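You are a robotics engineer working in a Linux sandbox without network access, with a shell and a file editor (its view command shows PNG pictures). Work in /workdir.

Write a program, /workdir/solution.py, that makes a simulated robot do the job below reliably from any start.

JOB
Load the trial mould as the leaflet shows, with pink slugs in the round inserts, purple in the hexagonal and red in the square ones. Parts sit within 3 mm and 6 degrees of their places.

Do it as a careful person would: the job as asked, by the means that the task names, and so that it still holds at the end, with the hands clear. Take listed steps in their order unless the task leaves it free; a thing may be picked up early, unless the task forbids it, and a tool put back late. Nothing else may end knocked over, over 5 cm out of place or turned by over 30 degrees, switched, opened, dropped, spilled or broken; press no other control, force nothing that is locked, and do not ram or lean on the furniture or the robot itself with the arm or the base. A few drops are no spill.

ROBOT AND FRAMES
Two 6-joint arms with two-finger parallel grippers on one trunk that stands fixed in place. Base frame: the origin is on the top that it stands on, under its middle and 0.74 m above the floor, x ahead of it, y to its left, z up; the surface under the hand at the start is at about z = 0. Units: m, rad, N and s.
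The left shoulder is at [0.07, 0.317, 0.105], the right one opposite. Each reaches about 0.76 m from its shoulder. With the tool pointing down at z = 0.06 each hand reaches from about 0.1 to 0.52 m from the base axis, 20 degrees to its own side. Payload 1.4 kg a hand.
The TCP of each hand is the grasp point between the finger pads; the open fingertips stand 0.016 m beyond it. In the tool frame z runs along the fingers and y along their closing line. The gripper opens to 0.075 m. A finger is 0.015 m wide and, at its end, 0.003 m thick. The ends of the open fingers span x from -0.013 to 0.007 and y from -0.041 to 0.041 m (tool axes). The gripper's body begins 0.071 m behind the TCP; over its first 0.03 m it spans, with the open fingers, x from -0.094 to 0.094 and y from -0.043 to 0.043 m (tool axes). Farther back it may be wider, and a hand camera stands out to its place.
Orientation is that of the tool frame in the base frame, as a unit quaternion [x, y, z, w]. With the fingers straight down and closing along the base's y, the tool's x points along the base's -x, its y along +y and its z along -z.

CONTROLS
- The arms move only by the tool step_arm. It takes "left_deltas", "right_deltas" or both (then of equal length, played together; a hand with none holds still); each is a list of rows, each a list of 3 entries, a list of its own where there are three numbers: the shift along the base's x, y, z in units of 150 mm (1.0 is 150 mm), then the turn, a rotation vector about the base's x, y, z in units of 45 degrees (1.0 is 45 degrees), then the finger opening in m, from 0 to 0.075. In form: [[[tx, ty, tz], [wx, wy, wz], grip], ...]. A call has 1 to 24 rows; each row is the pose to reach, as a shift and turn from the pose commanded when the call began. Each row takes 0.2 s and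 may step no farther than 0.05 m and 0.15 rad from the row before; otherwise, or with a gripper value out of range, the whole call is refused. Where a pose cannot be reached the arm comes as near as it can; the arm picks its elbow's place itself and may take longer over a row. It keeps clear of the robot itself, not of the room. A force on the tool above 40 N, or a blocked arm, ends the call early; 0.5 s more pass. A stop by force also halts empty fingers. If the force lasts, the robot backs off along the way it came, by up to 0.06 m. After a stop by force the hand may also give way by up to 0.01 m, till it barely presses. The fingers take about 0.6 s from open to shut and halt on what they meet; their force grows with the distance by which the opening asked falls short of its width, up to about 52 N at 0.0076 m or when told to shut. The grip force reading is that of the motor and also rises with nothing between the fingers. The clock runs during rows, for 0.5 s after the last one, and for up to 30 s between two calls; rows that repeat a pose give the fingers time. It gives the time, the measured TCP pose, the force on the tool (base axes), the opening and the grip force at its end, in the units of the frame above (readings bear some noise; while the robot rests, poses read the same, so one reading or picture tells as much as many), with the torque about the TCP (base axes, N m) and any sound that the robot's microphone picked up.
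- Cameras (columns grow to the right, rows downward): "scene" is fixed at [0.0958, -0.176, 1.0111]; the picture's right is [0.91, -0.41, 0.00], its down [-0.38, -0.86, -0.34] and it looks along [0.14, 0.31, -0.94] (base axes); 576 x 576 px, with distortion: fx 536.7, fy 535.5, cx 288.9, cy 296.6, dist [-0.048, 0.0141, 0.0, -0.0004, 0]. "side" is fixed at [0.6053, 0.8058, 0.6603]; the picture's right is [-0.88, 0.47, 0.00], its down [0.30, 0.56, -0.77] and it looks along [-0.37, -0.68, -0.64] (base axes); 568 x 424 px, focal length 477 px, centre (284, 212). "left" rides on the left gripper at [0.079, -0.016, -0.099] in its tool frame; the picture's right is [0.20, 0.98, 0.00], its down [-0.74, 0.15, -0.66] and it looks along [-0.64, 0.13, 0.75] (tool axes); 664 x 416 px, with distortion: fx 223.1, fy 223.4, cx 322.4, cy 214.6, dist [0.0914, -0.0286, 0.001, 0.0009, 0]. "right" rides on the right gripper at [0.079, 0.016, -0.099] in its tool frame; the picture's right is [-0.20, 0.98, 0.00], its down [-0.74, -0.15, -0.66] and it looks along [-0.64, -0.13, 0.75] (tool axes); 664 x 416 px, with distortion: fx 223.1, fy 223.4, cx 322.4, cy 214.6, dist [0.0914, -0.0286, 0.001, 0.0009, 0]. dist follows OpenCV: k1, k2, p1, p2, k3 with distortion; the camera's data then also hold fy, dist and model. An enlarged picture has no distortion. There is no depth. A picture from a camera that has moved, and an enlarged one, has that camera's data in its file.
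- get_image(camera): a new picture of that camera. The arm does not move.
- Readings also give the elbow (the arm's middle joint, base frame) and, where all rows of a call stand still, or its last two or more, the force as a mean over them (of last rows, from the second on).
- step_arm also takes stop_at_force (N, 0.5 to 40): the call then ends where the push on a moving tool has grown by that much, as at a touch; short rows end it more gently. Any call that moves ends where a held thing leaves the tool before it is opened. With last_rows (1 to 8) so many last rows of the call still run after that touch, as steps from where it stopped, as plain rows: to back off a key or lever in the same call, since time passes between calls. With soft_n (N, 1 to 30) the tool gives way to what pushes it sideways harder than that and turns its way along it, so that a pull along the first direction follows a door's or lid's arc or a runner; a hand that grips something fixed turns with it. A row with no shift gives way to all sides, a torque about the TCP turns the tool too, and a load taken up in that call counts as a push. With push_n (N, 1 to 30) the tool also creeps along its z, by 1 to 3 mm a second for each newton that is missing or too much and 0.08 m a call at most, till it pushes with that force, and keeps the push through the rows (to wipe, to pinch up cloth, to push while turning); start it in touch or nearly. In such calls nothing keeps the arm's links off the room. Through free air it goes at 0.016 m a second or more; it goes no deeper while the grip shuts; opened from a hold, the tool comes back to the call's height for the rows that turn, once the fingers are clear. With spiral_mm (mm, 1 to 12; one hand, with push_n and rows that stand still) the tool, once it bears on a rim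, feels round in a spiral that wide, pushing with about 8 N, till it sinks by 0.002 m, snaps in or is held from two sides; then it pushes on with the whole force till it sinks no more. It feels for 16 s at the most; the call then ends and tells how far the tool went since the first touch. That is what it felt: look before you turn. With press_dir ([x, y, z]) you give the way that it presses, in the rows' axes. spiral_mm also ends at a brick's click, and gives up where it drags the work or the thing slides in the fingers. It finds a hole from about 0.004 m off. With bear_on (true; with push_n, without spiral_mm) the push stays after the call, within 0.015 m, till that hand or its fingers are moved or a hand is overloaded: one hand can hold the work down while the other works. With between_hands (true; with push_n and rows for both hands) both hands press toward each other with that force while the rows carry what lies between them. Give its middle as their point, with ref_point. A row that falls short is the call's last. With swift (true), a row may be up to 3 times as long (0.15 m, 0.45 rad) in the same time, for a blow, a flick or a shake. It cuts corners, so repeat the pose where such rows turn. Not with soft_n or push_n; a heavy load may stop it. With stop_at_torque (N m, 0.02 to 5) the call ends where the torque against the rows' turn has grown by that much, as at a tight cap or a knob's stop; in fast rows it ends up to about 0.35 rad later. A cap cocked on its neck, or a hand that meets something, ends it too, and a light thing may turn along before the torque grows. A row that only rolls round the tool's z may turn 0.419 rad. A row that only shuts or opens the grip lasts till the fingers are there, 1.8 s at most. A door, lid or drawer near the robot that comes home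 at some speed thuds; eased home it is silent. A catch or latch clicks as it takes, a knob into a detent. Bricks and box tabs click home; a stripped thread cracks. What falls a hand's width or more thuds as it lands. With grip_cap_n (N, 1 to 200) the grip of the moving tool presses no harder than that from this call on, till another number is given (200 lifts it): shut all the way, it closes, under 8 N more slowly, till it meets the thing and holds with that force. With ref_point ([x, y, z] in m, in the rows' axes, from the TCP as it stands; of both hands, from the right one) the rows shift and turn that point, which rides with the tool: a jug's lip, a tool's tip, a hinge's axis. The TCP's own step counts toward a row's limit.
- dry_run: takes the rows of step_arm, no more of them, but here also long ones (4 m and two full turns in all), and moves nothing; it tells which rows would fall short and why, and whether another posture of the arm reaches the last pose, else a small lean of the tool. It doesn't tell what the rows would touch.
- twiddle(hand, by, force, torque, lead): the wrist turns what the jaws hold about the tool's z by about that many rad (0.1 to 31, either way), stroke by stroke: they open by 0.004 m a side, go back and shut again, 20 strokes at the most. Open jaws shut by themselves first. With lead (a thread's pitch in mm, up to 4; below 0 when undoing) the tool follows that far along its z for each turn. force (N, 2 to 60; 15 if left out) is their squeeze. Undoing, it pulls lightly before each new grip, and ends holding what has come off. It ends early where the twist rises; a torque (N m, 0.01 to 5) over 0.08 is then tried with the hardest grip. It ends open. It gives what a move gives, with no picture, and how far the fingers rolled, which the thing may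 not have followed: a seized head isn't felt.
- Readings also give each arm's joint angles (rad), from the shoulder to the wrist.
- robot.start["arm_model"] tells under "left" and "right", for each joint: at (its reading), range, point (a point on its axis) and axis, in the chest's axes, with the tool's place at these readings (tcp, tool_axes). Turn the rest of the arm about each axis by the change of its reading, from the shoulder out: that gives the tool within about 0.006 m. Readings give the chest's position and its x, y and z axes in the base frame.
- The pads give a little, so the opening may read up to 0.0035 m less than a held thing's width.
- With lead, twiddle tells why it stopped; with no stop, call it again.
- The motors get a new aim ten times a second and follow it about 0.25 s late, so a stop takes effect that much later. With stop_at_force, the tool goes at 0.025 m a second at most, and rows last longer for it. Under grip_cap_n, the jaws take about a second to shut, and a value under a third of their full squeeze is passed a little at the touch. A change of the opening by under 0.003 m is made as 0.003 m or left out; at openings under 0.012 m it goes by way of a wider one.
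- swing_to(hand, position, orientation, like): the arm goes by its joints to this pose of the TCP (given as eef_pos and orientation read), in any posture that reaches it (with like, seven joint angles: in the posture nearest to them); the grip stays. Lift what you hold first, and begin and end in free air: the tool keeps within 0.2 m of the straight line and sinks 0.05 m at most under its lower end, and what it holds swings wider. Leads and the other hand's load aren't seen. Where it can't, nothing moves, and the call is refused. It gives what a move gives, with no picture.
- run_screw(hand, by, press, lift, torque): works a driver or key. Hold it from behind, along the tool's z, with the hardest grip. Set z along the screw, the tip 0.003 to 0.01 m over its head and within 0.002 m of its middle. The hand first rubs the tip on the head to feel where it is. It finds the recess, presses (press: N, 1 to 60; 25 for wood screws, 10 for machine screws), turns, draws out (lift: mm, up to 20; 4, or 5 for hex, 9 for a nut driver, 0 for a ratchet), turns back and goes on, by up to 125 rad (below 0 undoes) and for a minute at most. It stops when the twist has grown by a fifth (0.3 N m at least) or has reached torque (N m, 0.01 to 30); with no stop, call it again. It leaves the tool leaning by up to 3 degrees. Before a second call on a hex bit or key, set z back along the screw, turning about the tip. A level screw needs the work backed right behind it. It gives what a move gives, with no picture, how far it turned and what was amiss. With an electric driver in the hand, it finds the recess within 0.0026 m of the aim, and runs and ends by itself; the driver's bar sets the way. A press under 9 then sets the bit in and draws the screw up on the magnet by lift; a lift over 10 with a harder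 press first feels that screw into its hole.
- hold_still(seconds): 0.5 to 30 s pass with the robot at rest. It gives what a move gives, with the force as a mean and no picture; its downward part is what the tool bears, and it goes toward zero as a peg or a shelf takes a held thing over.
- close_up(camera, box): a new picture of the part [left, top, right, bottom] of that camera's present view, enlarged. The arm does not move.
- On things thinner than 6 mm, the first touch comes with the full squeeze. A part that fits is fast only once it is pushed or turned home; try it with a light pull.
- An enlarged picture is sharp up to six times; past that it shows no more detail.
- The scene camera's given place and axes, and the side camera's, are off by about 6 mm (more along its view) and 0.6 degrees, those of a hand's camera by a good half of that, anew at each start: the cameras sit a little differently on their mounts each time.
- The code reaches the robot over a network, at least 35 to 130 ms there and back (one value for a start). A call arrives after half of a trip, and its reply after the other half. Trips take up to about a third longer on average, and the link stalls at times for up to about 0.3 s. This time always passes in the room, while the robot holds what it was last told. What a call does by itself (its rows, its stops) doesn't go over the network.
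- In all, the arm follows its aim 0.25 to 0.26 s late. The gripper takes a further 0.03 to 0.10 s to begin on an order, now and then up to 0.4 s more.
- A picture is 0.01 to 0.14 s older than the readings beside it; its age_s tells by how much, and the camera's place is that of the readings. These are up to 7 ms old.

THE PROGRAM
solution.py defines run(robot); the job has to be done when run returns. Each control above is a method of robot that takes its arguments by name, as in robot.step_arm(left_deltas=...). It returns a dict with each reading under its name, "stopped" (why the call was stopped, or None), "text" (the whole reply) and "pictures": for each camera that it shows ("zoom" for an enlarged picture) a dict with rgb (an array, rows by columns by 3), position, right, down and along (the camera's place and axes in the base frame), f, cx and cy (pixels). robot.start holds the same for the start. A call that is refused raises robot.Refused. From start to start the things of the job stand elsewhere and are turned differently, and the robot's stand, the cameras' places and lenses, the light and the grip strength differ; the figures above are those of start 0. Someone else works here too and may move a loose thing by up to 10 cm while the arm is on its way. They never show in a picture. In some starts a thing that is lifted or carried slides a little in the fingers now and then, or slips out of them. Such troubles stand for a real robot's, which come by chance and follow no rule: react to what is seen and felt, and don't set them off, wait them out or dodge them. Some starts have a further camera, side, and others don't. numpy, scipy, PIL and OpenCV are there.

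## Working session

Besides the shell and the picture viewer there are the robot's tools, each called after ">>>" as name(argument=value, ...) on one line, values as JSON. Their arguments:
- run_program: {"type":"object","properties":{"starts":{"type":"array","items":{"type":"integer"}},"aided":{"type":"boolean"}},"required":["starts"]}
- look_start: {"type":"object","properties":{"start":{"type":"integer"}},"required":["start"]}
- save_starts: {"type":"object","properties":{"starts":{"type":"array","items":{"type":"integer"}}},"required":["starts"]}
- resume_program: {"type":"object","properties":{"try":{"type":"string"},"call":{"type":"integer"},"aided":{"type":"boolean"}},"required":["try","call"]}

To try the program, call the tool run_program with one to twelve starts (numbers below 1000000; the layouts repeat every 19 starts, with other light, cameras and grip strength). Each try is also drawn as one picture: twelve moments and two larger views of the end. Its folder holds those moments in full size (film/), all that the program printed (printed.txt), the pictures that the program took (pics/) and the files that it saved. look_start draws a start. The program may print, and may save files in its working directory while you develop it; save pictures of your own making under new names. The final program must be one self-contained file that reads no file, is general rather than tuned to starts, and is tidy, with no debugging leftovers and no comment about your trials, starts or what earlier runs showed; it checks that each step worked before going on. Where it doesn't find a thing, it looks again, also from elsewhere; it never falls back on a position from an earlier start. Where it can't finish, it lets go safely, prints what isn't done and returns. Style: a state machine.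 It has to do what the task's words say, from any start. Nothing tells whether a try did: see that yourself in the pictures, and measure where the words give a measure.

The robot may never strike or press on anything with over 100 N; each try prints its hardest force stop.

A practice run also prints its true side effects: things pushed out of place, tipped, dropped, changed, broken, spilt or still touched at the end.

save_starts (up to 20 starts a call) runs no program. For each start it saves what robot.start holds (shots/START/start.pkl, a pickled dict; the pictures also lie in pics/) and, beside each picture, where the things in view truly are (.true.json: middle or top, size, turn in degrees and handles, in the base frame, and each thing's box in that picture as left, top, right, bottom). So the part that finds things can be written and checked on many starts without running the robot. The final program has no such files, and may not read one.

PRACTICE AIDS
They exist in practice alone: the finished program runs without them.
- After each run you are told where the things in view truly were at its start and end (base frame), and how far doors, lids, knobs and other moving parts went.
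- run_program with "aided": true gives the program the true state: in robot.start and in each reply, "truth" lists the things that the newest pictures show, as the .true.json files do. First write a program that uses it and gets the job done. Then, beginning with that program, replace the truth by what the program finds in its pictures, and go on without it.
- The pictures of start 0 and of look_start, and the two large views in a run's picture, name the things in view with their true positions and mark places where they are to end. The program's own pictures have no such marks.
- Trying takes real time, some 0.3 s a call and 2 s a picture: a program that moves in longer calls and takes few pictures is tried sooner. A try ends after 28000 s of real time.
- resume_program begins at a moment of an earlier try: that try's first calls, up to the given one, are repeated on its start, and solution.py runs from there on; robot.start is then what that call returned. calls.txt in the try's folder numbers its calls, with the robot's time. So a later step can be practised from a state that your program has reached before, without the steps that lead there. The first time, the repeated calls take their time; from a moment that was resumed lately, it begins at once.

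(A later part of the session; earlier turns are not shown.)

>>> run_program(starts=[114,115,116,117,118,124,125,126,127,128,130,131], aided=true)

```text
start 114: the program ran to its end; ended at 901 s after 863 calls; force stops 0; side effects: none; picture: runs/015_start114/film.png
truly, at the start (base frame, m): mould base middle [0.304, 0.218, 0.014], turned -87.0 degrees; round insert middle [0.139, 0.253, 0.014], turned -104.0 degrees; silicone slug middle [0.205, -0.109, 0.015], turned -121.0 degrees; hexagonal insert middle [0.283, 0.517, 0.014], turned -56.0 degrees; round insert middle [0.22, 0.415, 0.014], turned -70.0 degrees; silicone slug middle [0.276, -0.089, 0.015], turned -121.0 degrees; silicone slug middle [0.261, -0.016, 0.015], turned -121.0 degrees; square insert middle [0.324, 0.446, 0.014], turned -72.0 degrees; silicone slug middle [0.248, -0.135, 0.015], turned -121.0 degrees; square insert middle [0.176, 0.347, 0.014], turned -82.0 degrees; silicone slug middle [0.233, -0.062, 0.015], turned -121.0 degrees; guide pin middle [0.462, 0.448, 0.041], turned -92.0 degrees; hexagonal insert middle [0.198, 0.229, 0.014], turned -120.0 degrees; guide pin middle [0.46, 0.4, 0.041], turned -92.0 degrees; guide pin middle [0.458, 0.352, 0.041], turned -92.0 degrees; guide pin middle [0.456, 0.304, 0.041], turned -92.0 degrees
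truly, at the end (base frame, m): mould base middle [0.304, 0.218, 0.014], turned -87.0 degrees; round insert middle [0.33, 0.27, 0.028], turned -175.0 degrees; silicone slug middle [0.275, 0.265, 0.041], turned -73.0 degrees; hexagonal insert middle [0.332, 0.22, 0.028], turned -87.0 degrees; round insert middle [0.274, 0.266, 0.028], turned -113.0 degrees; silicone slug middle [0.332, 0.22, 0.041], turned -75.0 degrees; silicone slug middle [0.276, 0.216, 0.041], turned -76.0 degrees; square insert middle [0.335, 0.17, 0.028], turned -88.0 degrees; silicone slug middle [0.278, 0.166, 0.041], turned -26.0 degrees; square insert middle [0.279, 0.167, 0.028], turned -177.0 degrees; silicone slug middle [0.335, 0.17, 0.041], turned -90.0 degrees; guide pin middle [0.259, 0.129, 0.041], turned -119.0 degrees; hexagonal insert middle [0.276, 0.217, 0.028], turned -147.0 degrees; guide pin middle [0.359, 0.135, 0.041], turned -117.0 degrees; guide pin middle [0.35, 0.306, 0.041], turned -103.0 degrees; guide pin middle [0.25, 0.301, 0.041], turned 107.0 degrees
863 calls, 1364 s, 7 remarks
241 ! SURVEY: row 1 steps farther than a row can; nothing moved
279 ! SURVEY: row 1 steps farther than a row can; nothing moved
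318 ! SURVEY: row 1 steps farther than a row can; nothing moved
357 ! SURVEY: row 1 steps farther than a row can; nothing moved
395 ! SURVEY: row 1 steps farther than a row can; nothing moved
433 ! SURVEY: row 1 steps farther than a row can; nothing moved
471 ! SURVEY: row 1 steps farther than a row can; nothing moved

start 115: the program ran to its end; ended at 666 s after 556 calls; force stops 0; side effects: none; picture: runs/015_start115/film.png
truly, at the start (base frame, m): mould base middle [0.245, -0.332, 0.014], turned -92.0 degrees; round insert middle [0.25, -0.136, 0.014], turned -75.0 degrees; silicone slug middle [0.104, -0.648, 0.015], turned -91.0 degrees; hexagonal insert middle [0.168, -0.084, 0.014], turned -62.0 degrees; round insert middle [0.268, -0.028, 0.014], turned -100.0 degrees; silicone slug middle [0.155, -0.595, 0.015], turned -91.0 degrees; silicone slug middle [0.107, -0.54, 0.015], turned -91.0 degrees; square insert middle [0.135, -0.236, 0.014], turned -73.0 degrees; silicone slug middle [0.154, -0.649, 0.015], turned -91.0 degrees; square insert middle [0.13, -0.158, 0.014], turned -122.0 degrees; silicone slug middle [0.105, -0.594, 0.015], turned -91.0 degrees; guide pin middle [0.418, -0.101, 0.041], turned -94.0 degrees; hexagonal insert middle [0.248, -0.188, 0.014], turned -93.0 degrees; guide pin middle [0.415, -0.148, 0.041], turned -94.0 degrees; guide pin middle [0.411, -0.196, 0.041], turned -94.0 degrees; guide pin middle [0.408, -0.244, 0.041], turned -94.0 degrees
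truly, at the end (base frame, m): mould base middle [0.245, -0.332, 0.014], turned -92.0 degrees; round insert middle [0.219, -0.282, 0.028], turned -139.0 degrees; silicone slug middle [0.275, -0.284, 0.041], turned -20.0 degrees; hexagonal insert middle [0.273, -0.333, 0.028], turned -152.0 degrees; round insert middle [0.275, -0.283, 0.028], turned -148.0 degrees; silicone slug middle [0.272, -0.333, 0.041], turned -19.0 degrees; silicone slug middle [0.217, -0.332, 0.041], turned -50.0 degrees; square insert middle [0.215, -0.381, 0.028], turned 178.0 degrees; silicone slug middle [0.271, -0.383, 0.041], turned -32.0 degrees; square insert middle [0.271, -0.383, 0.028], turned 178.0 degrees; silicone slug middle [0.216, -0.382, 0.041], turned -66.0 degrees; guide pin middle [0.297, -0.248, 0.041], turned -108.0 degrees; hexagonal insert middle [0.217, -0.331, 0.028], turned 149.0 degrees; guide pin middle [0.292, -0.42, 0.041], turned -111.0 degrees; guide pin middle [0.192, -0.417, 0.041], turned -171.0 degrees; guide pin middle [0.197, -0.245, 0.041], turned -114.0 degrees
556 calls, 1063 s, 1 remarks
228 ! SET_DOWN: there is no place to set the square insert down

start 116: the program ran to its end; ended at 675 s after 580 calls; force stops 0; side effects: none; picture: runs/015_start116/film.png
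truly, at the start (base frame, m): mould base middle [0.224, -0.355, 0.014], turned -94.0 degrees; round insert middle [0.211, -0.136, 0.014], turned -92.0 degrees; silicone slug middle [0.16, -0.642, 0.015], turned -96.0 degrees; hexagonal insert middle [0.169, -0.016, 0.014], turned -53.0 degrees; round insert middle [0.29, -0.044, 0.014], turned -113.0 degrees; silicone slug middle [0.215, -0.593, 0.015], turned -96.0 degrees; silicone slug middle [0.171, -0.534, 0.015], turned -96.0 degrees; square insert middle [0.274, -0.109, 0.014], turned -103.0 degrees; silicone slug middle [0.21, -0.647, 0.015], turned -96.0 degrees; square insert middle [0.147, -0.134, 0.014], turned -74.0 degrees; silicone slug middle [0.166, -0.588, 0.015], turned -96.0 degrees; guide pin middle [0.38, -0.139, 0.041], turned -68.0 degrees; hexagonal insert middle [0.27, -0.212, 0.014], turned -108.0 degrees; guide pin middle [0.397, -0.183, 0.041], turned -68.0 degrees; guide pin middle [0.415, -0.228, 0.041], turned -68.0 degrees; guide pin middle [0.433, -0.273, 0.041], turned -68.0 degrees
truly, at the end (base frame, m): mould base middle [0.224, -0.355, 0.014], turned -94.0 degrees; round insert middle [0.2, -0.303, 0.028], turned -172.0 degrees; silicone slug middle [0.255, -0.308, 0.041], turned -27.0 degrees; hexagonal insert middle [0.252, -0.357, 0.028], turned -154.0 degrees; round insert middle [0.255, -0.308, 0.028], turned -173.0 degrees; silicone slug middle [0.252, -0.358, 0.041], turned -56.0 degrees; silicone slug middle [0.195, -0.352, 0.041], turned -84.0 degrees; square insert middle [0.248, -0.407, 0.028], turned 176.0 degrees; silicone slug middle [0.249, -0.407, 0.041], turned -60.0 degrees; square insert middle [0.192, -0.403, 0.028], turned 176.0 degrees; silicone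 slug middle [0.192, -0.404, 0.041], turned -86.0 degrees; guide pin middle [0.167, -0.437, 0.041], turned -161.0 degrees; hexagonal insert middle [0.195, -0.353, 0.028], turned 146.0 degrees; guide pin middle [0.18, -0.266, 0.041], turned -127.0 degrees; guide pin middle [0.267, -0.445, 0.041], turned -119.0 degrees; guide pin middle [0.279, -0.273, 0.041], turned -74.0 degrees
580 calls, 1159 s, 0 remarks

start 117: the program ran to its end; ended at 1592 s after 901 calls; force stops 0; side effects: none; picture: runs/015_start117/film.png
truly, at the start (base frame, m): mould base middle [0.213, -0.347, 0.014], turned -77.0 degrees; round insert middle [0.113, -0.199, 0.014], turned -78.0 degrees; silicone slug middle [0.158, -0.634, 0.015], turned -101.0 degrees; hexagonal insert middle [0.12, -0.056, 0.014], turned -76.0 degrees; round insert middle [0.182, -0.124, 0.014], turned -128.0 degrees; silicone slug middle [0.217, -0.591, 0.015], turned -101.0 degrees; silicone slug middle [0.179, -0.528, 0.015], turned -101.0 degrees; square insert middle [0.339, -0.115, 0.014], turned -56.0 degrees; silicone slug middle [0.207, -0.644, 0.015], turned -101.0 degrees; square insert middle [0.25, -0.107, 0.014], turned -123.0 degrees; silicone slug middle [0.168, -0.581, 0.015], turned -101.0 degrees; guide pin middle [0.448, -0.028, 0.041], turned -100.0 degrees; hexagonal insert middle [0.32, -0.201, 0.014], turned -94.0 degrees; guide pin middle [0.439, -0.075, 0.041], turned -100.0 degrees; guide pin middle [0.431, -0.123, 0.041], turned -100.0 degrees; guide pin middle [0.422, -0.17, 0.041], turned -100.0 degrees
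truly, at the end (base frame, m): mould base middle [0.213, -0.347, 0.014], turned -77.0 degrees; round insert middle [0.113, -0.199, 0.014], turned -78.0 degrees; silicone slug middle [0.158, -0.634, 0.015], turned -101.0 degrees; hexagonal insert middle [0.12, -0.056, 0.014], turned -76.0 degrees; round insert middle [0.182, -0.124, 0.014], turned -128.0 degrees; silicone slug middle [0.217, -0.591, 0.015], turned -101.0 degrees; silicone slug middle [0.179, -0.528, 0.015], turned -101.0 degrees; square insert middle [0.339, -0.115, 0.014], turned -56.0 degrees; silicone slug middle [0.207, -0.644, 0.015], turned -101.0 degrees; square insert middle [0.25, -0.107, 0.014], turned -123.0 degrees; silicone slug middle [0.168, -0.581, 0.015], turned -101.0 degrees; guide pin middle [0.448, -0.028, 0.041], turned -100.0 degrees; hexagonal insert middle [0.32, -0.201, 0.014], turned -94.0 degrees; guide pin middle [0.439, -0.075, 0.041], turned -100.0 degrees; guide pin middle [0.431, -0.123, 0.041], turned -100.0 degrees; guide pin middle [0.422, -0.17, 0.041], turned -100.0 degrees
901 calls, 2932 s, 24 remarks
141 ! PICK: the fingers missed the hexagonal insert
179 ! PICK: the fingers missed the hexagonal insert
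230 ! PICK: the fingers missed the hexagonal insert
269 ! PICK: the fingers missed the hexagonal insert
899 ! Not done: 4 x guide pin
899 ! Not done: 1 x lid
899 ! Not done: 1 x thermometer

start 118: the program ran to its end; ended at 708 s after 615 calls; force stops 0; side effects: none; picture: runs/015_start118/film.png
truly, at the start (base frame, m): mould base middle [0.246, -0.359, 0.014], turned -89.0 degrees; round insert middle [0.2, -0.196, 0.014], turned -66.0 degrees; silicone slug middle [0.189, -0.66, 0.015], turned -78.0 degrees; hexagonal insert middle [0.099, -0.116, 0.014], turned -47.0 degrees; round insert middle [0.273, -0.054, 0.014], turned -87.0 degrees; silicone slug middle [0.227, -0.597, 0.015], turned -78.0 degrees; silicone slug middle [0.166, -0.555, 0.015], turned -78.0 degrees; square insert middle [0.253, -0.118, 0.014], turned -95.0 degrees; silicone slug middle [0.238, -0.65, 0.015], turned -78.0 degrees; square insert middle [0.141, -0.209, 0.014], turned -75.0 degrees; silicone slug middle [0.178, -0.608, 0.015], turned -78.0 degrees; guide pin middle [0.381, -0.106, 0.041], turned -70.0 degrees; hexagonal insert middle [0.295, -0.178, 0.014], turned -94.0 degrees; guide pin middle [0.397, -0.151, 0.041], turned -70.0 degrees; guide pin middle [0.414, -0.196, 0.041], turned -70.0 degrees; guide pin middle [0.43, -0.241, 0.041], turned -70.0 degrees
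truly, at the end (base frame, m): mould base middle [0.246, -0.359, 0.014], turned -89.0 degrees; round insert middle [0.218, -0.309, 0.028], turned -100.0 degrees; silicone slug middle [0.275, -0.309, 0.041], turned -16.0 degrees; hexagonal insert middle [0.219, -0.359, 0.028], turned 151.0 degrees; round insert middle [0.274, -0.309, 0.028], turned -132.0 degrees; silicone slug middle [0.275, -0.357, 0.041], turned -32.0 degrees; silicone slug middle [0.219, -0.359, 0.041], turned -48.0 degrees; square insert middle [0.275, -0.408, 0.028], turned -89.0 degrees; silicone slug middle [0.275, -0.409, 0.041], turned -49.0 degrees; square insert middle [0.219, -0.41, 0.028], turned -179.0 degrees; silicone slug middle [0.219, -0.409, 0.041], turned -49.0 degrees; guide pin middle [0.297, -0.444, 0.041], turned -122.0 degrees; hexagonal insert middle [0.274, -0.358, 0.028], turned -89.0 degrees; guide pin middle [0.195, -0.273, 0.041], turned -119.0 degrees; guide pin middle [0.197, -0.445, 0.041], turned -148.0 degrees; guide pin middle [0.296, -0.272, 0.041], turned -67.0 degrees
615 calls, 1175 s, 2 remarks
178 ! PICK: the hexagonal insert has left the fingers
380 ! PICK: the pink slug is not where it was

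start 124: the program ran to its end; ended at 1638 s after 1117 calls; force stops 1, the hardest at 40 N; side effects: none; picture: runs/015_start124/film.png
truly, at the start (base frame, m): mould base middle [0.222, -0.349, 0.014], turned -92.0 degrees; round insert middle [0.211, -0.205, 0.014], turned -73.0 degrees; silicone slug middle [0.132, -0.655, 0.015], turned -82.0 degrees; hexagonal insert middle [0.13, -0.049, 0.014], turned -70.0 degrees; round insert middle [0.262, -0.042, 0.014], turned -109.0 degrees; silicone slug middle [0.174, -0.595, 0.015], turned -82.0 degrees; silicone slug middle [0.117, -0.548, 0.015], turned -82.0 degrees; square insert middle [0.253, -0.123, 0.014], turned -79.0 degrees; silicone slug middle [0.181, -0.649, 0.015], turned -82.0 degrees; square insert middle [0.15, -0.212, 0.014], turned -89.0 degrees; silicone slug middle [0.124, -0.602, 0.015], turned -82.0 degrees; guide pin middle [0.432, -0.038, 0.041], turned -112.0 degrees; hexagonal insert middle [0.279, -0.216, 0.014], turned -89.0 degrees; guide pin middle [0.414, -0.082, 0.041], turned -112.0 degrees; guide pin middle [0.396, -0.127, 0.041], turned -112.0 degrees; guide pin middle [0.378, -0.172, 0.041], turned -112.0 degrees
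truly, at the end (base frame, m): mould base middle [0.222, -0.349, 0.014], turned -92.0 degrees; round insert middle [0.195, -0.298, 0.028], turned -119.0 degrees; silicone slug middle [0.251, -0.301, 0.041], turned -13.0 degrees; hexagonal insert middle [0.25, -0.35, 0.028], turned -152.0 degrees; round insert middle [0.252, -0.3, 0.028], turned -176.0 degrees; silicone slug middle [0.251, -0.35, 0.041], turned -27.0 degrees; silicone slug middle [0.192, -0.348, 0.041], turned -69.0 degrees; square insert middle [0.247, -0.4, 0.028], turned -92.0 degrees; silicone slug middle [0.246, -0.4, 0.041], turned -45.0 degrees; square insert middle [0.191, -0.398, 0.028], turned 178.0 degrees; silicone slug middle [0.191, -0.398, 0.041], turned -55.0 degrees; guide pin middle [0.268, -0.437, 0.041], turned -174.0 degrees; hexagonal insert middle [0.193, -0.348, 0.028], turned -152.0 degrees; guide pin middle [0.275, -0.265, 0.041], turned -146.0 degrees; guide pin middle [0.168, -0.433, 0.041], turned 142.0 degrees; guide pin middle [0.175, -0.261, 0.041], turned -156.0 degrees
1117 calls, 3001 s, 4 remarks
on.py", line 1261, in move
    if stopped := self.follow(path, pace, **options):
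                  ~~~~~~~~~~~^^^^^^^^^^^^^^^^^^^^^^^
  File "solution.py", line 1255, in follow
    stopped = self.hand.follow(path, pace, **options)
  File "solution.py", line 744, in follow
    if stopped := self.read(self.robot.step_arm(**self.rows(steps[first:first + 24]), **options)):
                            ~~~~~~~~~~~~~~~~~~~^^^^^^^^^^^^^^^^^^^^^^^^^^^^^^^^^^^^^^^^^^^^^^^^^
  File "solution.py", line 1714, in f
    if len(s.log)>1500 or time.time()-_T0>3000: raise RuntimeError('practice cap')
                                                ^^^^^^^^^^^^^^^^^^^^^^^^^^^^^^^^^^
RuntimeError: practice cap

start 125: the program ran to its end; ended at 750 s after 630 calls; force stops 0; side effects: none; picture: runs/015_start125/film.png
truly, at the start (base frame, m): mould base middle [0.215, -0.36, 0.014], turned -84.0 degrees; round insert middle [0.179, -0.152, 0.014], turned -66.0 degrees; silicone slug middle [0.128, -0.666, 0.015], turned -87.0 degrees; hexagonal insert middle [0.115, -0.047, 0.014], turned -107.0 degrees; round insert middle [0.266, -0.017, 0.014], turned -64.0 degrees; silicone slug middle [0.176, -0.609, 0.015], turned -87.0 degrees; silicone slug middle [0.123, -0.558, 0.015], turned -87.0 degrees; square insert middle [0.273, -0.117, 0.014], turned -90.0 degrees; silicone slug middle [0.178, -0.663, 0.015], turned -87.0 degrees; square insert middle [0.124, -0.118, 0.014], turned -73.0 degrees; silicone slug middle [0.126, -0.612, 0.015], turned -87.0 degrees; guide pin middle [0.394, -0.05, 0.041], turned -103.0 degrees; hexagonal insert middle [0.367, -0.315, 0.014], turned -103.0 degrees; guide pin middle [0.383, -0.097, 0.041], turned -103.0 degrees; guide pin middle [0.372, -0.144, 0.041], turned -103.0 degrees; guide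 pin middle [0.362, -0.191, 0.041], turned -103.0 degrees
truly, at the end (base frame, m): mould base middle [0.215, -0.36, 0.014], turned -84.0 degrees; round insert middle [0.182, -0.313, 0.028], turned 173.0 degrees; silicone slug middle [0.237, -0.309, 0.041], turned -44.0 degrees; hexagonal insert middle [0.187, -0.363, 0.028], turned 36.0 degrees; round insert middle [0.237, -0.307, 0.028], turned -141.0 degrees; silicone slug middle [0.244, -0.357, 0.041], turned -36.0 degrees; silicone slug middle [0.186, -0.363, 0.041], turned -79.0 degrees; square insert middle [0.249, -0.406, 0.028], turned -83.0 degrees; silicone slug middle [0.248, -0.406, 0.041], turned -34.0 degrees; square insert middle [0.193, -0.413, 0.028], turned 96.0 degrees; silicone slug middle [0.191, -0.413, 0.041], turned -85.0 degrees; guide pin middle [0.274, -0.44, 0.041], turned 173.0 degrees; hexagonal insert middle [0.243, -0.357, 0.028], turned -144.0 degrees; guide pin middle [0.256, -0.269, 0.041], turned -128.0 degrees; guide pin middle [0.175, -0.451, 0.041], turned 156.0 degrees; guide pin middle [0.156, -0.28, 0.041], turned -149.0 degrees
630 calls, 1229 s, 2 remarks
555 ! CARRY: the lid cannot be made out in the fingers
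556 ! REVIEW: the lid has left the fingers

start 126: the program ran to its end; ended at 1322 s after 415 calls; force stops 0; side effects: none; picture: runs/015_start126/film.png
truly, at the start (base frame, m): mould base middle [0.228, -0.36, 0.014], turned -96.0 degrees; round insert middle [0.164, -0.194, 0.014], turned -72.0 degrees; silicone slug middle [0.175, -0.654, 0.015], turned -96.0 degrees; hexagonal insert middle [0.182, -0.099, 0.014], turned -56.0 degrees; round insert middle [0.272, -0.068, 0.014], turned -77.0 degrees; silicone slug middle [0.231, -0.606, 0.015], turned -96.0 degrees; silicone slug middle [0.187, -0.546, 0.015], turned -96.0 degrees; square insert middle [0.291, -0.125, 0.014], turned -95.0 degrees; silicone slug middle [0.224, -0.659, 0.015], turned -96.0 degrees; square insert middle [0.081, -0.151, 0.014], turned -127.0 degrees; silicone slug middle [0.181, -0.6, 0.015], turned -96.0 degrees; guide pin middle [0.435, -0.017, 0.041], turned -102.0 degrees; hexagonal insert middle [0.356, -0.292, 0.014], turned -63.0 degrees; guide pin middle [0.425, -0.064, 0.041], turned -102.0 degrees; guide pin middle [0.414, -0.111, 0.041], turned -102.0 degrees; guide pin middle [0.404, -0.158, 0.041], turned -102.0 degrees
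truly, at the end (base frame, m): mould base middle [0.228, -0.36, 0.014], turned -96.0 degrees; round insert middle [0.164, -0.194, 0.014], turned -72.0 degrees; silicone slug middle [0.175, -0.654, 0.015], turned -96.0 degrees; hexagonal insert middle [0.182, -0.099, 0.014], turned -56.0 degrees; round insert middle [0.272, -0.068, 0.014], turned -77.0 degrees; silicone slug middle [0.231, -0.606, 0.015], turned -96.0 degrees; silicone slug middle [0.187, -0.546, 0.015], turned -96.0 degrees; square insert middle [0.291, -0.125, 0.014], turned -95.0 degrees; silicone slug middle [0.224, -0.659, 0.015], turned -96.0 degrees; square insert middle [0.081, -0.151, 0.014], turned -127.0 degrees; silicone slug middle [0.181, -0.6, 0.015], turned -96.0 degrees; guide pin middle [0.435, -0.017, 0.041], turned -102.0 degrees; hexagonal insert middle [0.356, -0.292, 0.014], turned -63.0 degrees; guide pin middle [0.425, -0.064, 0.041], turned -102.0 degrees; guide pin middle [0.414, -0.111, 0.041], turned -102.0 degrees; guide pin middle [0.404, -0.158, 0.041], turned -102.0 degrees
415 calls, 2873 s, 9 remarks
414 ! Not done: 2 x round insert
414 ! Not done: 2 x hexagonal insert
414 ! Not done: 2 x square insert
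414 ! Not done: 2 x pink slug
414 ! Not done: 4 x guide pin
414 ! Not done: 1 x lid
414 ! Not done: 1 x thermometer

start 127: the program ran to its end; ended at 841 s after 682 calls; force stops 0; side effects: none; picture: runs/015_start127/film.png
truly, at the start (base frame, m): mould base middle [0.289, -0.278, 0.014], turned -91.0 degrees; round insert middle [0.15, -0.236, 0.014], turned -62.0 degrees; silicone slug middle [0.146, -0.563, 0.015], turned -121.0 degrees; hexagonal insert middle [0.182, 0.003, 0.014], turned -57.0 degrees; round insert middle [0.244, -0.084, 0.014], turned -104.0 degrees; silicone slug middle [0.216, -0.542, 0.015], turned -121.0 degrees; silicone slug middle [0.201, -0.47, 0.015], turned -121.0 degrees; square insert middle [0.187, -0.144, 0.014], turned -49.0 degrees; silicone slug middle [0.189, -0.588, 0.015], turned -121.0 degrees; square insert middle [0.172, -0.085, 0.014], turned -127.0 degrees; silicone slug middle [0.173, -0.516, 0.015], turned -121.0 degrees; guide pin middle [0.448, -0.032, 0.041], turned -91.0 degrees; hexagonal insert middle [0.319, -0.118, 0.014], turned -74.0 degrees; guide pin middle [0.447, -0.079, 0.041], turned -91.0 degrees; guide pin middle [0.446, -0.127, 0.041], turned -91.0 degrees; guide pin middle [0.445, -0.175, 0.041], turned -91.0 degrees
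truly, at the end (base frame, m): mould base middle [0.289, -0.278, 0.014], turned -91.0 degrees; round insert middle [0.262, -0.228, 0.028], turned -29.0 degrees; silicone slug middle [0.319, -0.229, 0.041], turned -30.0 degrees; hexagonal insert middle [0.317, -0.279, 0.028], turned -150.0 degrees; round insert middle [0.318, -0.228, 0.028], turned -141.0 degrees; silicone slug middle [0.317, -0.278, 0.041], turned -22.0 degrees; silicone slug middle [0.26, -0.278, 0.041], turned -66.0 degrees; square insert middle [0.261, -0.328, 0.028], turned -91.0 degrees; silicone slug middle [0.26, -0.328, 0.041], turned -81.0 degrees; square insert middle [0.317, -0.328, 0.028], turned 179.0 degrees; silicone slug middle [0.318, -0.329, 0.041], turned -80.0 degrees; guide pin middle [0.338, -0.364, 0.041], turned -138.0 degrees; hexagonal insert middle [0.261, -0.278, 0.028], turned -90.0 degrees; guide pin middle [0.24, -0.191, 0.041], turned -94.0 degrees; guide pin middle [0.238, -0.363, 0.041], turned -127.0 degrees; guide pin middle [0.34, -0.192, 0.041], turned -95.0 degrees
682 calls, 1425 s, 3 remarks
232 ! ALIGN: the round insert has slid in the fingers
233 ! RECOVER: the round insert has left the fingers
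366 ! PICK: the purple slug is not where it was

start 128: the program ran to its end; ended at 735 s after 625 calls; force stops 0; side effects: none; picture: runs/015_start128/film.png
truly, at the start (base frame, m): mould base middle [0.223, -0.366, 0.014], turned -88.0 degrees; round insert middle [0.211, -0.229, 0.014], turned -114.0 degrees; silicone slug middle [0.231, -0.656, 0.015], turned -67.0 degrees; hexagonal insert middle [0.324, -0.177, 0.014], turned -91.0 degrees; round insert middle [0.339, -0.041, 0.014], turned -79.0 degrees; silicone slug middle [0.256, -0.586, 0.015], turned -67.0 degrees; silicone slug middle [0.189, -0.556, 0.015], turned -67.0 degrees; square insert middle [0.149, -0.164, 0.014], turned -100.0 degrees; silicone slug middle [0.277, -0.636, 0.015], turned -67.0 degrees; square insert middle [0.233, -0.115, 0.014], turned -74.0 degrees; silicone slug middle [0.21, -0.606, 0.015], turned -67.0 degrees; guide pin middle [0.406, -0.019, 0.041], turned -84.0 degrees; hexagonal insert middle [0.217, -0.168, 0.014], turned -96.0 degrees; guide pin middle [0.411, -0.067, 0.041], turned -84.0 degrees; guide pin middle [0.415, -0.114, 0.041], turned -84.0 degrees; guide pin middle [0.42, -0.162, 0.041], turned -84.0 degrees
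truly, at the end (base frame, m): mould base middle [0.223, -0.366, 0.014], turned -88.0 degrees; round insert middle [0.194, -0.318, 0.028], turned -159.0 degrees; silicone slug middle [0.25, -0.314, 0.041], turned -4.0 degrees; hexagonal insert middle [0.251, -0.365, 0.028], turned -89.0 degrees; round insert middle [0.25, -0.315, 0.028], turned -166.0 degrees; silicone slug middle [0.252, -0.366, 0.041], turned -35.0 degrees; silicone slug middle [0.196, -0.367, 0.041], turned -53.0 degrees; silicone slug middle [0.253, -0.416, 0.041], turned -51.0 degrees; square insert middle [0.253, -0.415, 0.028], turned -88.0 degrees; silicone slug middle [0.196, -0.416, 0.041], turned -52.0 degrees; guide pin middle [0.271, -0.279, 0.041], turned -97.0 degrees; hexagonal insert middle [0.195, -0.367, 0.028], turned -148.0 degrees; guide pin middle [0.176, -0.454, 0.041], turned -126.0 degrees; guide pin middle [0.276, -0.451, 0.041], turned -105.0 degrees; guide pin middle [0.171, -0.282, 0.041], turned -111.0 degrees; silicone slug middle [0.194, -0.317, 0.041], turned -50.0 degrees
625 calls, 1253 s, 4 remarks
114 ! ALIGN: the hexagonal insert has slid in the fingers
115 ! REVIEW: the hexagonal insert has left the fingers
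140 ! PICK: the square insert has left the fingers
194 ! PICK: the hexagonal insert is not where it was

start 130: the program ran to its end; ended at 1497 s after 798 calls; force stops 0; side effects: none; picture: runs/015_start130/film.png
truly, at the start (base frame, m): mould base middle [0.288, -0.304, 0.014], turned -87.0 degrees; round insert middle [0.212, -0.137, 0.014], turned -60.0 degrees; silicone slug middle [0.222, -0.631, 0.015], turned -73.0 degrees; hexagonal insert middle [0.349, -0.02, 0.014], turned -112.0 degrees; round insert middle [0.383, -0.099, 0.014], turned -90.0 degrees; silicone slug middle [0.254, -0.564, 0.015], turned -73.0 degrees; silicone slug middle [0.19, -0.527, 0.015], turned -73.0 degrees; square insert middle [0.314, -0.079, 0.014], turned -57.0 degrees; silicone slug middle [0.27, -0.616, 0.015], turned -73.0 degrees; square insert middle [0.146, -0.193, 0.014], turned -75.0 degrees; silicone slug middle [0.206, -0.579, 0.015], turned -73.0 degrees; guide pin middle [0.472, 0.03, 0.041], turned -95.0 degrees; hexagonal insert middle [0.272, -0.148, 0.014], turned -77.0 degrees; guide pin middle [0.467, -0.018, 0.041], turned -95.0 degrees; guide pin middle [0.463, -0.066, 0.041], turned -95.0 degrees; guide pin middle [0.459, -0.114, 0.041], turned -95.0 degrees
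truly, at the end (base frame, m): mould base middle [0.288, -0.304, 0.014], turned -87.0 degrees; round insert middle [0.313, -0.252, 0.028], turned -89.0 degrees; silicone slug middle [0.257, -0.256, 0.041], turned 8.0 degrees; hexagonal insert middle [0.316, -0.302, 0.028], turned -147.0 degrees; round insert middle [0.257, -0.256, 0.028], turned -116.0 degrees; silicone slug middle [0.316, -0.302, 0.041], turned -12.0 degrees; silicone slug middle [0.259, -0.305, 0.041], turned -11.0 degrees; square insert middle [0.319, -0.352, 0.028], turned -87.0 degrees; silicone slug middle [0.319, -0.352, 0.041], turned -25.0 degrees; square insert middle [0.262, -0.355, 0.028], turned -87.0 degrees; silicone slug middle [0.262, -0.355, 0.041], turned -25.0 degrees; guide pin middle [0.333, -0.215, 0.041], turned -90.0 degrees; hexagonal insert middle [0.26, -0.306, 0.028], turned 153.0 degrees; guide pin middle [0.343, -0.387, 0.041], turned -134.0 degrees; guide pin middle [0.243, -0.393, 0.041], turned -152.0 degrees; guide pin middle [0.234, -0.221, 0.041], turned -122.0 degrees
798 calls, 2723 s, 1 remarks
137 ! ALIGN: the hexagonal insert has left the fingers

start 131: the program ran to its end; ended at 758 s after 661 calls; force stops 0; side effects: none; picture: runs/015_start131/film.png
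truly, at the start (base frame, m): mould base middle [0.264, -0.281, 0.014], turned -86.0 degrees; round insert middle [0.142, -0.189, 0.014], turned -107.0 degrees; silicone slug middle [0.2, -0.592, 0.015], turned -65.0 degrees; hexagonal insert middle [0.145, -0.016, 0.014], turned -79.0 degrees; round insert middle [0.231, -0.111, 0.014], turned -58.0 degrees; silicone slug middle [0.223, -0.522, 0.015], turned -65.0 degrees; silicone slug middle [0.155, -0.494, 0.015], turned -65.0 degrees; square insert middle [0.363, -0.064, 0.014], turned -92.0 degrees; silicone slug middle [0.246, -0.571, 0.015], turned -65.0 degrees; square insert middle [0.307, -0.053, 0.014], turned -127.0 degrees; silicone slug middle [0.178, -0.543, 0.015], turned -65.0 degrees; guide pin middle [0.501, -0.032, 0.041], turned -90.0 degrees; hexagonal insert middle [0.292, -0.114, 0.014], turned -62.0 degrees; guide pin middle [0.501, -0.08, 0.041], turned -90.0 degrees; guide pin middle [0.501, -0.128, 0.041], turned -90.0 degrees; guide pin middle [0.501, -0.176, 0.041], turned -90.0 degrees
truly, at the end (base frame, m): mould base middle [0.264, -0.281, 0.014], turned -86.0 degrees; round insert middle [0.233, -0.233, 0.028], turned -103.0 degrees; silicone slug middle [0.289, -0.228, 0.041], turned 14.0 degrees; hexagonal insert middle [0.236, -0.283, 0.028], turned -146.0 degrees; round insert middle [0.288, -0.228, 0.028], turned -90.0 degrees; silicone slug middle [0.291, -0.278, 0.041], turned -3.0 degrees; silicone slug middle [0.236, -0.282, 0.041], turned 0.0 degrees; square insert middle [0.296, -0.328, 0.028], turned -86.0 degrees; silicone slug middle [0.295, -0.329, 0.041], turned -17.0 degrees; square insert middle [0.239, -0.332, 0.028], turned -176.0 degrees; silicone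 slug middle [0.24, -0.333, 0.041], turned -33.0 degrees; guide pin middle [0.308, -0.191, 0.041], turned -100.0 degrees; hexagonal insert middle [0.292, -0.279, 0.028], turned -86.0 degrees; guide pin middle [0.32, -0.363, 0.041], turned -84.0 degrees; guide pin middle [0.208, -0.198, 0.041], turned -85.0 degrees; guide pin middle [0.22, -0.37, 0.041], turned -140.0 degrees
661 calls, 1347 s, 0 remarks
```

```bash
cd /workdir; cat dev/src/h_bench.py dev/src/i_plan.py
```

```text
# ---------------------------------------------------------------------------- what is on the bench

ANY_LEAN = range(0, 181, 30)
CELL = 4 * MM
GRID = np.dstack([*np.meshgrid(np.arange(-0.2, 0.85, CELL), np.arange(-0.95, 0.95, CELL), indexing="ij"), np.zeros((263, 475))])


@dataclass(eq=False)
class Thing:
    """A thing that has been found; a seated one is placed relative to its host."""
    kind: Kind
    local: np.ndarray
    host: "Thing" = None
    seat: int = None
    merit: float = 0.0      # of the fit that found it

    @property
    def where(self):
        return self.host.where @ self.local if self.host else self.local

    @property
    def middle(self):
        return apply(self.where, self.kind.shape.middle)

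    @property
    def fallen(self):
        return lean_of(self.where) > 10 * DEG

    @property
    def level(self):
        """The height of a large thing's face."""
        return (self.local[2, 3] if self.host else 0.0) + self.kind.patch[2] * MM

    def is_at(self, where):
        """Whether a pose agrees with its own, as closely as a seated part should."""
        error, axis = apply(where, self.kind.shape.middle) - self.middle, where[:3, 2] @ self.where[:3, 2]
        return length(error[:2]) < 4 * MM and abs(error[2]) < 2.6 * MM and (abs(axis) if self.kind.reversible else axis) > np.cos(5 * DEG)

    def move(self, where):
        if self.host:
            self.host.move(where @ inverse(self.local))
        else:
            self.local = where

    def distance(self, points):
        """How far points lie beside it, as seen from above."""
        sides = hull(apply(self.where, self.kind.shape.points)[:, :2])
        return (points[..., :2] @ sides[:, :2].T + sides[:, 2]).max(-1)

    def covers(self, points, margin=0.0):
        return self.distance(points) < margin


def patch_kernel(kind, yaw):
    """A filter that answers to a patch of the kind's size with nothing of that colour around it."""
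    half, rim = np.array(kind.patch[:2]) * MM, 16 * MM
    span = np.arange(-int((length(half) + rim) / CELL) - 1, int((length(half) + rim) / CELL) + 2) * CELL
    local = np.dstack(np.meshgrid(span, span, indexing="ij")) @ about(2, yaw)[:2, :2]
    beyond = (np.abs(local) - half).max(-1) if kind.large else length(local) - half[0]
    inner, ring = beyond < 0, (beyond > CELL) & (beyond < CELL + rim)
    return (inner / inner.sum() - ring / ring.sum()).astype(np.float32)


def leads(view, kind, count, level=None, contrast=False):
    """Level poses at which a view shows something of a kind's size and colour.

    With contrast, only what is lighter or darker than its surroundings counts."""
    points = GRID + (level or kind.patch[2] * MM) * UP
    share, seen = view.from_above(kind.colour, points)
    if contrast:
        value = view.sample(view.rgb.max(2), view.project(points))
        share = share * (cv2.absdiff(value, cv2.medianBlur(value, 19)) > 12)
    share = np.where(seen, share, 0.4).astype(np.float32)
    yaws = np.arange(0, 180, 6) * DEG if kind.large else [0.0]
    answers = np.array([cv2.filter2D(share, -1, patch_kernel(kind, yaw)) for yaw in yaws])
    best, result = answers.max(0) * (seen | kind.large), []
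    while len(result) < count and best.max() > 0.3:
        i, j = np.unravel_index(best.argmax(), best.shape)
        result.append(flat_pose(*points[i, j], yaws[answers[:, i, j].argmax()]))
        best[length(points - points[i, j]) < (kind.patch[0] + 16) * MM] = 0
    return result


def attitudes(kind, leans):
    """Rotations that lean a small part's axis by each of some angles, in all directions and with all spins."""
    return np.array([about(2, heading * DEG) @ about(1, lean * DEG) @ about(2, spin * DEG)
                     for lean in leans if lean <= 90 or not kind.reversible
                     for heading in np.arange(0, 360, 20 / max(np.sin(lean * DEG), 0.05))
                     for spin in np.arange(0, 360 / kind.shape.symmetry, 30 if lean % 180 else 15)])


def track(views, kind, shape, where, sigma, blocks, sure=0.72):
    """A thing's fit near its last pose or, if that is not sure, after it has slid or tipped."""
    fit = locate(views, shape, [where], sigma, blocks)
    if fit.quality > sure:
        return fit
    if kind.large:
        rotations = np.array([where[:3, :3] @ turn((x * DEG, y * DEG, 0)) for x in range(-21, 22, 7) for y in (-5, 0, 5)])
    else:
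        rotations = attitudes(kind, ANY_LEAN)
    guesses = pose(apply(where, kind.shape.middle), rotations) @ pose(-kind.shape.middle)
    other = locate(views, shape, guesses, spread(6, 6, *((2.5, 3) if kind.large else (9, 9))), blocks)
    other.where = max(other.where @ kind.twins, key=lambda twin: np.trace(twin[:3, :3].T @ where[:3, :3]))
    return other if other.merit > 1.1 * fit.merit else fit


def signed_distance(area):
    """Distance of each cell from an area, negative inside it; specks do not count."""
    area = cv2.morphologyEx(area.astype(np.uint8), cv2.MORPH_OPEN, np.ones((6, 6), np.uint8))
    return (cv2.distanceTransform(1 - area, cv2.DIST_L2, 5) - cv2.distanceTransform(area, cv2.DIST_L2, 5)) * CELL


class Bench:
    """The things found so far, and a map of the rest: bare top, the sloping leaflet and anything else."""

    def __init__(self, foot):
        self.foot, self.things = foot, []
        self.bare, self.paper = length(GRID - foot) < 0.125, np.zeros(GRID.shape[:2], bool)
        self.distances = np.ones((*GRID.shape[:2], 2), np.float32)

    def all(self, *kinds):
        return [thing for thing in self.things if thing.kind in kinds]

    def one(self, kind):
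        return next(iter(self.all(kind)), None)

    def missing(self, kind):
        return max(max(len(kind.seats), 1) - len(self.all(kind)), 0)

    def free_seats(self, kind):
        taken = [thing.seat for thing in self.all(kind)]
        return [seat for seat in range(len(kind.seats)) if seat not in taken]

    def level(self):
        """Take the mould to lie flat on the bench top again."""
        self.one(MOULD).move(levelled(self.one(MOULD).where, 0))

    def seat_pose(self, kind, seat):
        return self.one(kind.host).where @ kind.seats[seat]

    def vacancies(self, *kinds):
        """The parts that are yet to be seated, as if they were."""
        return [Thing(kind, kind.seats[seat], host, seat)
                for kind in kinds for host in self.all(kind.host) for seat in self.free_seats(kind)]

    def settled(self, kind, where):
        """A part at a pose: seated if it is home in a free seat, else loose."""
        return next((part for part in self.vacancies(kind) if part.is_at(where)), Thing(kind, where))

    def exposed(self):
        """The seated parts that the lid does not cover."""
        return [thing for thing in self.things if thing.host and (self.free_seats(LID) or thing.kind in (LID, DIAL))]

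    def shape_of(self, thing):
        """A thing's shape with all that is seated on it."""
        return thing.kind.shape.joined([(self.shape_of(part), part.local) for part in self.things if part.host is thing])

    def blocks(self, but=None):
        """What hides the view, apart from one thing and what is seated on it."""
        return [block for thing in self.things if thing is not but and (but is None or thing.host is not but)
                for block in placed(thing.kind.shape.blocks, thing.where)]

    def top(self):
        """The height above which the way is free."""
        return max([0.07] + [apply(thing.where, thing.kind.shape.points)[:, 2].max() for thing in self.things]) + 18 * MM

    def support(self, point):
        """The height at which a part would rest at a point, and the kind of thing that would carry it."""
        under = [(thing.level, thing.kind) for thing in self.things if thing.kind.large and thing.covers(point)]
        return max(under, key=lambda pair: pair[0], default=(0.0, None))

    def explains(self, view, point, colour=None):
        """Whether the line of sight through a point meets a known small thing, of any colour or of one."""
        sight = unit(point - view.eye)
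        return any(length(np.cross(thing.middle - view.eye, sight)) < thing.kind.shape.radius + 8 * MM
                   for thing in self.things if not thing.kind.large and colour in (None, thing.kind.colour))

    def add(self, thing):
        """Enter a thing, unless one that is more surely recognised has its place; those less so give way."""
        def clashes(other):
            if thing.kind.large and other.kind.large:
                return abs(other.middle[2] - thing.middle[2]) < 15 * MM and other.covers(thing.middle)
            return thing.kind.large == other.kind.large and length(other.middle - thing.middle) < 10 * MM

        def rank(other):
            return other.host is None, KINDS.index(other.kind)

        rivals = [other for other in self.things if clashes(other)]
        if all(rank(thing) < rank(other) for other in rivals):
            self.forget(*rivals)
            self.things.append(thing)
            self.bare |= thing.covers(GRID, 12 * MM)

    def forget(self, *things):
        self.things = [thing for thing in self.things if thing not in things and thing.host not in things]

    def forget_loose(self):
        self.forget(*(thing for thing in self.things if not thing.host and thing.kind is not MOULD))

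    def chart(self, view):
        """Add what a view shows of the bench top to the map."""
        green, seen = view.from_above("green", GRID)
        white, _ = view.from_above("steel", GRID)
        self.bare |= seen & (green > 0.5) & (length(GRID - view.eye) < 0.7)
        self.paper |= cv2.blur(white * seen, (7, 7)) > 0.4
        self.distances = np.dstack([signed_distance(~self.bare), signed_distance(~self.bare & ~self.paper)])

    def room_from_things(self, points):
        """Distance of points from the bench top and from the known things."""
        room = points[..., 2].copy()
        for thing in self.things:
            near = length(points - thing.middle) < thing.kind.shape.radius + 50 * MM
            nearby = points[near]
            for planes in placed(thing.kind.shape.blocks, thing.where):
                room[near] = np.minimum(room[near], (nearby @ planes[:, :3].T + planes[:, 3]).max(-1))
        return room

    def room_from_others(self, points):
        """Distance of points from all else, which is taken to be tall; paper is taken to lean back."""
        cells = np.clip(((points[..., :2] - GRID[0, 0, :2]) / CELL).round().astype(int), 0, np.array(GRID.shape[:2]) - 1)
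        anything, upright = np.moveaxis(self.distances[cells[..., 0], cells[..., 1]], -1, 0)
        return np.minimum(anything + 0.5 * points[..., 2], upright)

    def room_around(self, points):
        """Distance of points from everything, as seen from above."""
        return np.min([self.room_from_others(points * (1, 1, 0)), *(thing.distance(points) for thing in self.things)], 0)

    def free_spots(self, count):
        """Places on the bench top, in easy reach, with the most room around them."""
        points = GRID[::3, ::3].reshape(-1, 3)
        points = points[(length(points - self.foot) > 0.17) & (length(points - self.foot) < 0.33) & (points[:, 0] > 0.12)]
        worth, spots = np.minimum(self.room_around(points), 0.12) - 0.1 * np.abs(length(points - self.foot) - 0.23), []
        while len(spots) < count and (not spots or worth.max() > 35 * MM):
            spots.append(points[worth.argmax()])
            worth[length(points - spots[-1]) < 60 * MM] = 0
        return np.array(spots)

    def guesses(self, view, kind, lead, leans):
        """Poses in which a small part may rest, at one of some leans, on the line of sight through a lead."""
        pixel, shape, result = view.project(lead[:3, 3]), kind.shape, []
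        for level in sorted({0.0, *(thing.level for thing in self.things if thing.kind.large)}):
            for rotation in attitudes(kind, leans):
                sunk = kind.sunk * MM * (rotation[2, 2] > 0.99)
                height = level - sunk - ((shape.points - shape.middle) @ rotation[2]).min()
                point = view.on_plane(pixel, kind.patch[2] * MM if len(leans) == 1 else height + sunk / 2)[0]
                face, under = self.support(point)
                if abs(face - level) < MM and (under is RACK or not sunk):
                    result.append(pose((*point[:2], height), rotation) @ pose(-shape.middle))
        return result


# ---------------------------------------------------------------------------- planning

TILTS = np.arange(-180, 180, 5) * DEG


def grips(kind, fallen):
    """Tool poses in a part's frame with the pads on either side of its axis; a lying hexagon offers only its corners."""
    holds = (kind.hold, *kind.other_holds) if fallen else (kind.hold,)
    spins = (90, 120) if fallen and kind.shape.symmetry == 6 else (90,)
    return np.vstack([aim((0, 0, hold * MM), spin * DEG, TILTS) for hold in holds for spin in spins]) @ pose(-(TIP if fallen else PAD))


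def open_for(kind, extra):
    return min((kind.width + extra) * MM, Hand.WIDE)


def alike(tools, tool):
    """Which tool poses hardly differ from one."""
    return (length(tools[..., :3, 3] - tool[:3, 3]) < 20 * MM) & (length(tools[..., :3, :3] - tool[:3, :3]).max(-1) < 0.08)


def letting_go(kind, tools, seat):
    """Tool poses with a part in a seat, raised so far that the fingertips stay off the seat's rim."""
    lowest = apply(tools, FINGERTIPS)[..., 2].min(-1) - seat[2, 3]
    return raised(tools, 0 if kind.large else np.clip((kind.entry + 3) * MM - lowest, 0, (kind.entry - 7) * MM))


class Planner:
    """Chooses grips, places and routes that suit the arm's joints and keep the hand off everything."""

    def __init__(self, hand, bench):
        self.hand, self.bench = hand, bench

    def body(self, opening, load):
        """Points of the hand and of its load in the tool frame, and the room that each should have."""
        points = hand_points(opening, self.hand.calibration.mount()[:3, 3])
        if load is not None:
            points = np.vstack([points, load])
        return points, np.minimum(3.5 * MM + 0.15 * length(points[:, ::2] - (0, 16 * MM)), 18 * MM)

    def lifted(self, tools, load=None):
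        """Tool poses raised until the hand and its load pass over everything on the bench."""
        lowest = apply(tools, self.body(Hand.WIDE, load)[0])[..., 2].min(-1)
        return raised(tools, np.maximum(self.bench.top() - lowest, 0))

    def room_from_arm(self, points, angles):
        """Distance of points from the arm's own pedestal and upper arm."""
        (shoulder, elbow, *_), _ = self.hand.linkage.joints(angles)
        foot, rooms = np.broadcast_to(self.hand.linkage.foot, shoulder.shape), []
        for start, end, radius in ((foot, foot + 0.1 * UP, 0.06), (shoulder, elbow, 0.03)):
            offset, axis = points - start[:, None], (end - start)[:, None]
            share = np.clip((offset * axis).sum(-1) / (axis * axis).sum(-1), 0, 1)
            rooms.append(length(offset - share[..., None] * axis) - radius)
        return np.minimum(*rooms)

    def strain(self, tools):
        """How near tool poses bring the joints to their ends; infinite beyond them."""
        angles = self.hand.calibration.angles_for(tools)
        play = np.minimum(angles - Linkage.LOW, Linkage.HIGH - angles)
        cost = 0.6 * (np.clip(1 - play / 0.3, 0, 1) ** 2).sum(-1) + angles[..., 4:] ** 2 @ (0.3, 0.05)
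        return np.where(play.min(-1) > 0, cost, np.inf)

    def cost(self, tools, opening, load=None):
        """How awkward and how tight tool poses are; infinite where they cannot be taken."""
        cost = self.strain(tools)
        cost[tools[..., 2, 2] > -0.3] = np.inf
        valid = np.isfinite(cost)
        if valid.any():
            body, wanted = self.body(opening, load)
            points = apply(tools[valid], body)
            known = (self.bench.room_from_things(points) / wanted).min(-1)
            vague = (np.minimum(self.bench.room_from_others(points),
                                self.room_from_arm(points, self.hand.calibration.angles_for(tools[valid]))) / wanted).min(-1)
            cost[valid] += np.where(known > 0.15, 3 * np.clip(1 - known, 0, 1) ** 2, np.inf) + np.maximum(1 - vague, 0) ** 2
        return cost

    def route(self, start, goal, load=None):
        """Tool poses from above one pose to above another, straight in the joints or by way of open ground."""
        linkage, ends = self.hand.linkage, self.lifted(np.array([start, goal]), load)
        hubs = [self.hand.station(0.22, self.hand.azimuth(end[:3, 3]), 0.15) for end in ends]
        options = []
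        for via in ([], hubs[:1], hubs[1:], hubs):
            angles = linkage.solve(np.array([ends[0], *via, ends[1]]))
            legs = [np.linspace(first, last, int(np.abs(last - first).max() / 0.08) + 2)[1:]
                    for first, last in zip(angles, angles[1:])]
            path = self.lifted(linkage.forward(np.vstack([angles[:1], *legs])), load)
            cost = np.minimum(self.cost(path, self.hand.opening, load), 50)
            options.append((cost[1:].max() + 0.3 * len(via), path))
        return list(min(options, key=lambda option: option[0])[1])

    def feasible(self, tool, load=None):
        return self.hand.can_follow([*self.route(self.hand.tool, tool, load), tool])

    def visit_cost(self, tools, opening, parts):
        """The cost of tool poses at some poses of a part, and of lifting that part from there."""
        cost = self.cost(tools, opening)
        valid = np.isfinite(cost)
        climb = np.broadcast_to(np.maximum(self.bench.top() - parts[..., 2, 3], 0), cost.shape)
        cost[valid] += 0.5 * np.minimum(self.strain(raised(tools[valid], climb[valid])), 6)
        return cost

    def seatings(self, kind, options):
        """For each grip, the tool poses at which a part is let go in a free seat, and their costs."""
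        seats = np.array([self.bench.seat_pose(kind, seat) for seat in self.bench.free_seats(kind)])
        targets = (seats[:, None] @ kind.twins).reshape(-1, 4, 4)
        goals = letting_go(kind, targets @ options[:, None], seats[0])
        return goals, self.visit_cost(goals, open_for(kind, 8), targets)

    def restings(self, kind, options):
        """For each grip, tool poses at which a part is set down on the bench, and their costs; upright is best."""
        tools = np.vstack([aim(spot, self.hand.azimuth(spot) + swivel * DEG, np.arange(-40, 51, 5) * DEG)
                           for spot in self.bench.free_spots(4) for swivel in (-90, -45, 0, 45, 90)])
        parts = tools @ inverse(options)[:, None]
        climb = 2 * MM - apply(parts, kind.shape.probes)[..., 2].min(-1)
        goals, parts, lean = raised(tools, climb), raised(parts, climb), np.arccos(np.clip(parts[..., 2, 2], -1, 1))
        ends = [(np.pi / 2, 4)] if kind.sunk else [(0, 0), (np.pi / 2, 4), (np.pi, 0 if kind.reversible else 8)]
        cost = np.min([price + 8 * (lean - rest) ** 2 for rest, price in ends], 0)
        hopeful = cost < cost.min() + 6
        room = self.bench.room_around(apply(parts[hopeful], kind.shape.probes)).min(-1)
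        cost[hopeful] += self.visit_cost(goals[hopeful], open_for(kind, 14), parts[hopeful]) + 10 * np.maximum(1 - room / 0.02, 0) ** 2
        return goals, np.where(hopeful, cost, np.inf)

    def grip(self, thing, placings):
        """The best twin of a thing and grip on it that also serve for one of some placings, or None."""
        kind, options = thing.kind, grips(thing.kind, thing.fallen)
        tools = thing.where @ kind.twins @ options[:, None]
        cost = self.visit_cost(tools, open_for(kind, 14), thing.where)
        usable = np.isfinite(cost).any(1)
        if not usable.any():
            return None
        options, tools = options[usable], tools[usable]
        tilts = np.arctan2(options[:, 1, 2], -options[:, 2, 2])
        cost = cost[usable] + 0.5 * np.minimum((tilts[:, None] - 10 * DEG) ** 2, 1)
        goals, prices = placings(kind, options)
        for _ in range(16):
            total = cost + prices.min(1, keepdims=True)
            option, twin = np.unravel_index(total.argmin(), total.shape)
            if np.isinf(total[option, twin]):
                break
            tool, goal = tools[option, twin], goals[option, prices[option].argmin()]
            if not self.feasible(tool):
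                cost[alike(tools, tool)] = np.inf
            elif not self.feasible(goal):
                prices[alike(goals, goal)] = np.inf
            else:
                return kind.twins[twin], options[option]
        return None

    def place(self, kind, hold, placings):
        """The best of some placings for a held part, as a tool pose, or None."""
        (goals,), (cost,) = placings(kind, inverse(hold)[None])
        load = apply(hold, kind.shape.probes)
        return next((goals[k] for k in cost.argsort()[:12] if np.isfinite(cost[k]) and self.feasible(goals[k], load)), None)
```

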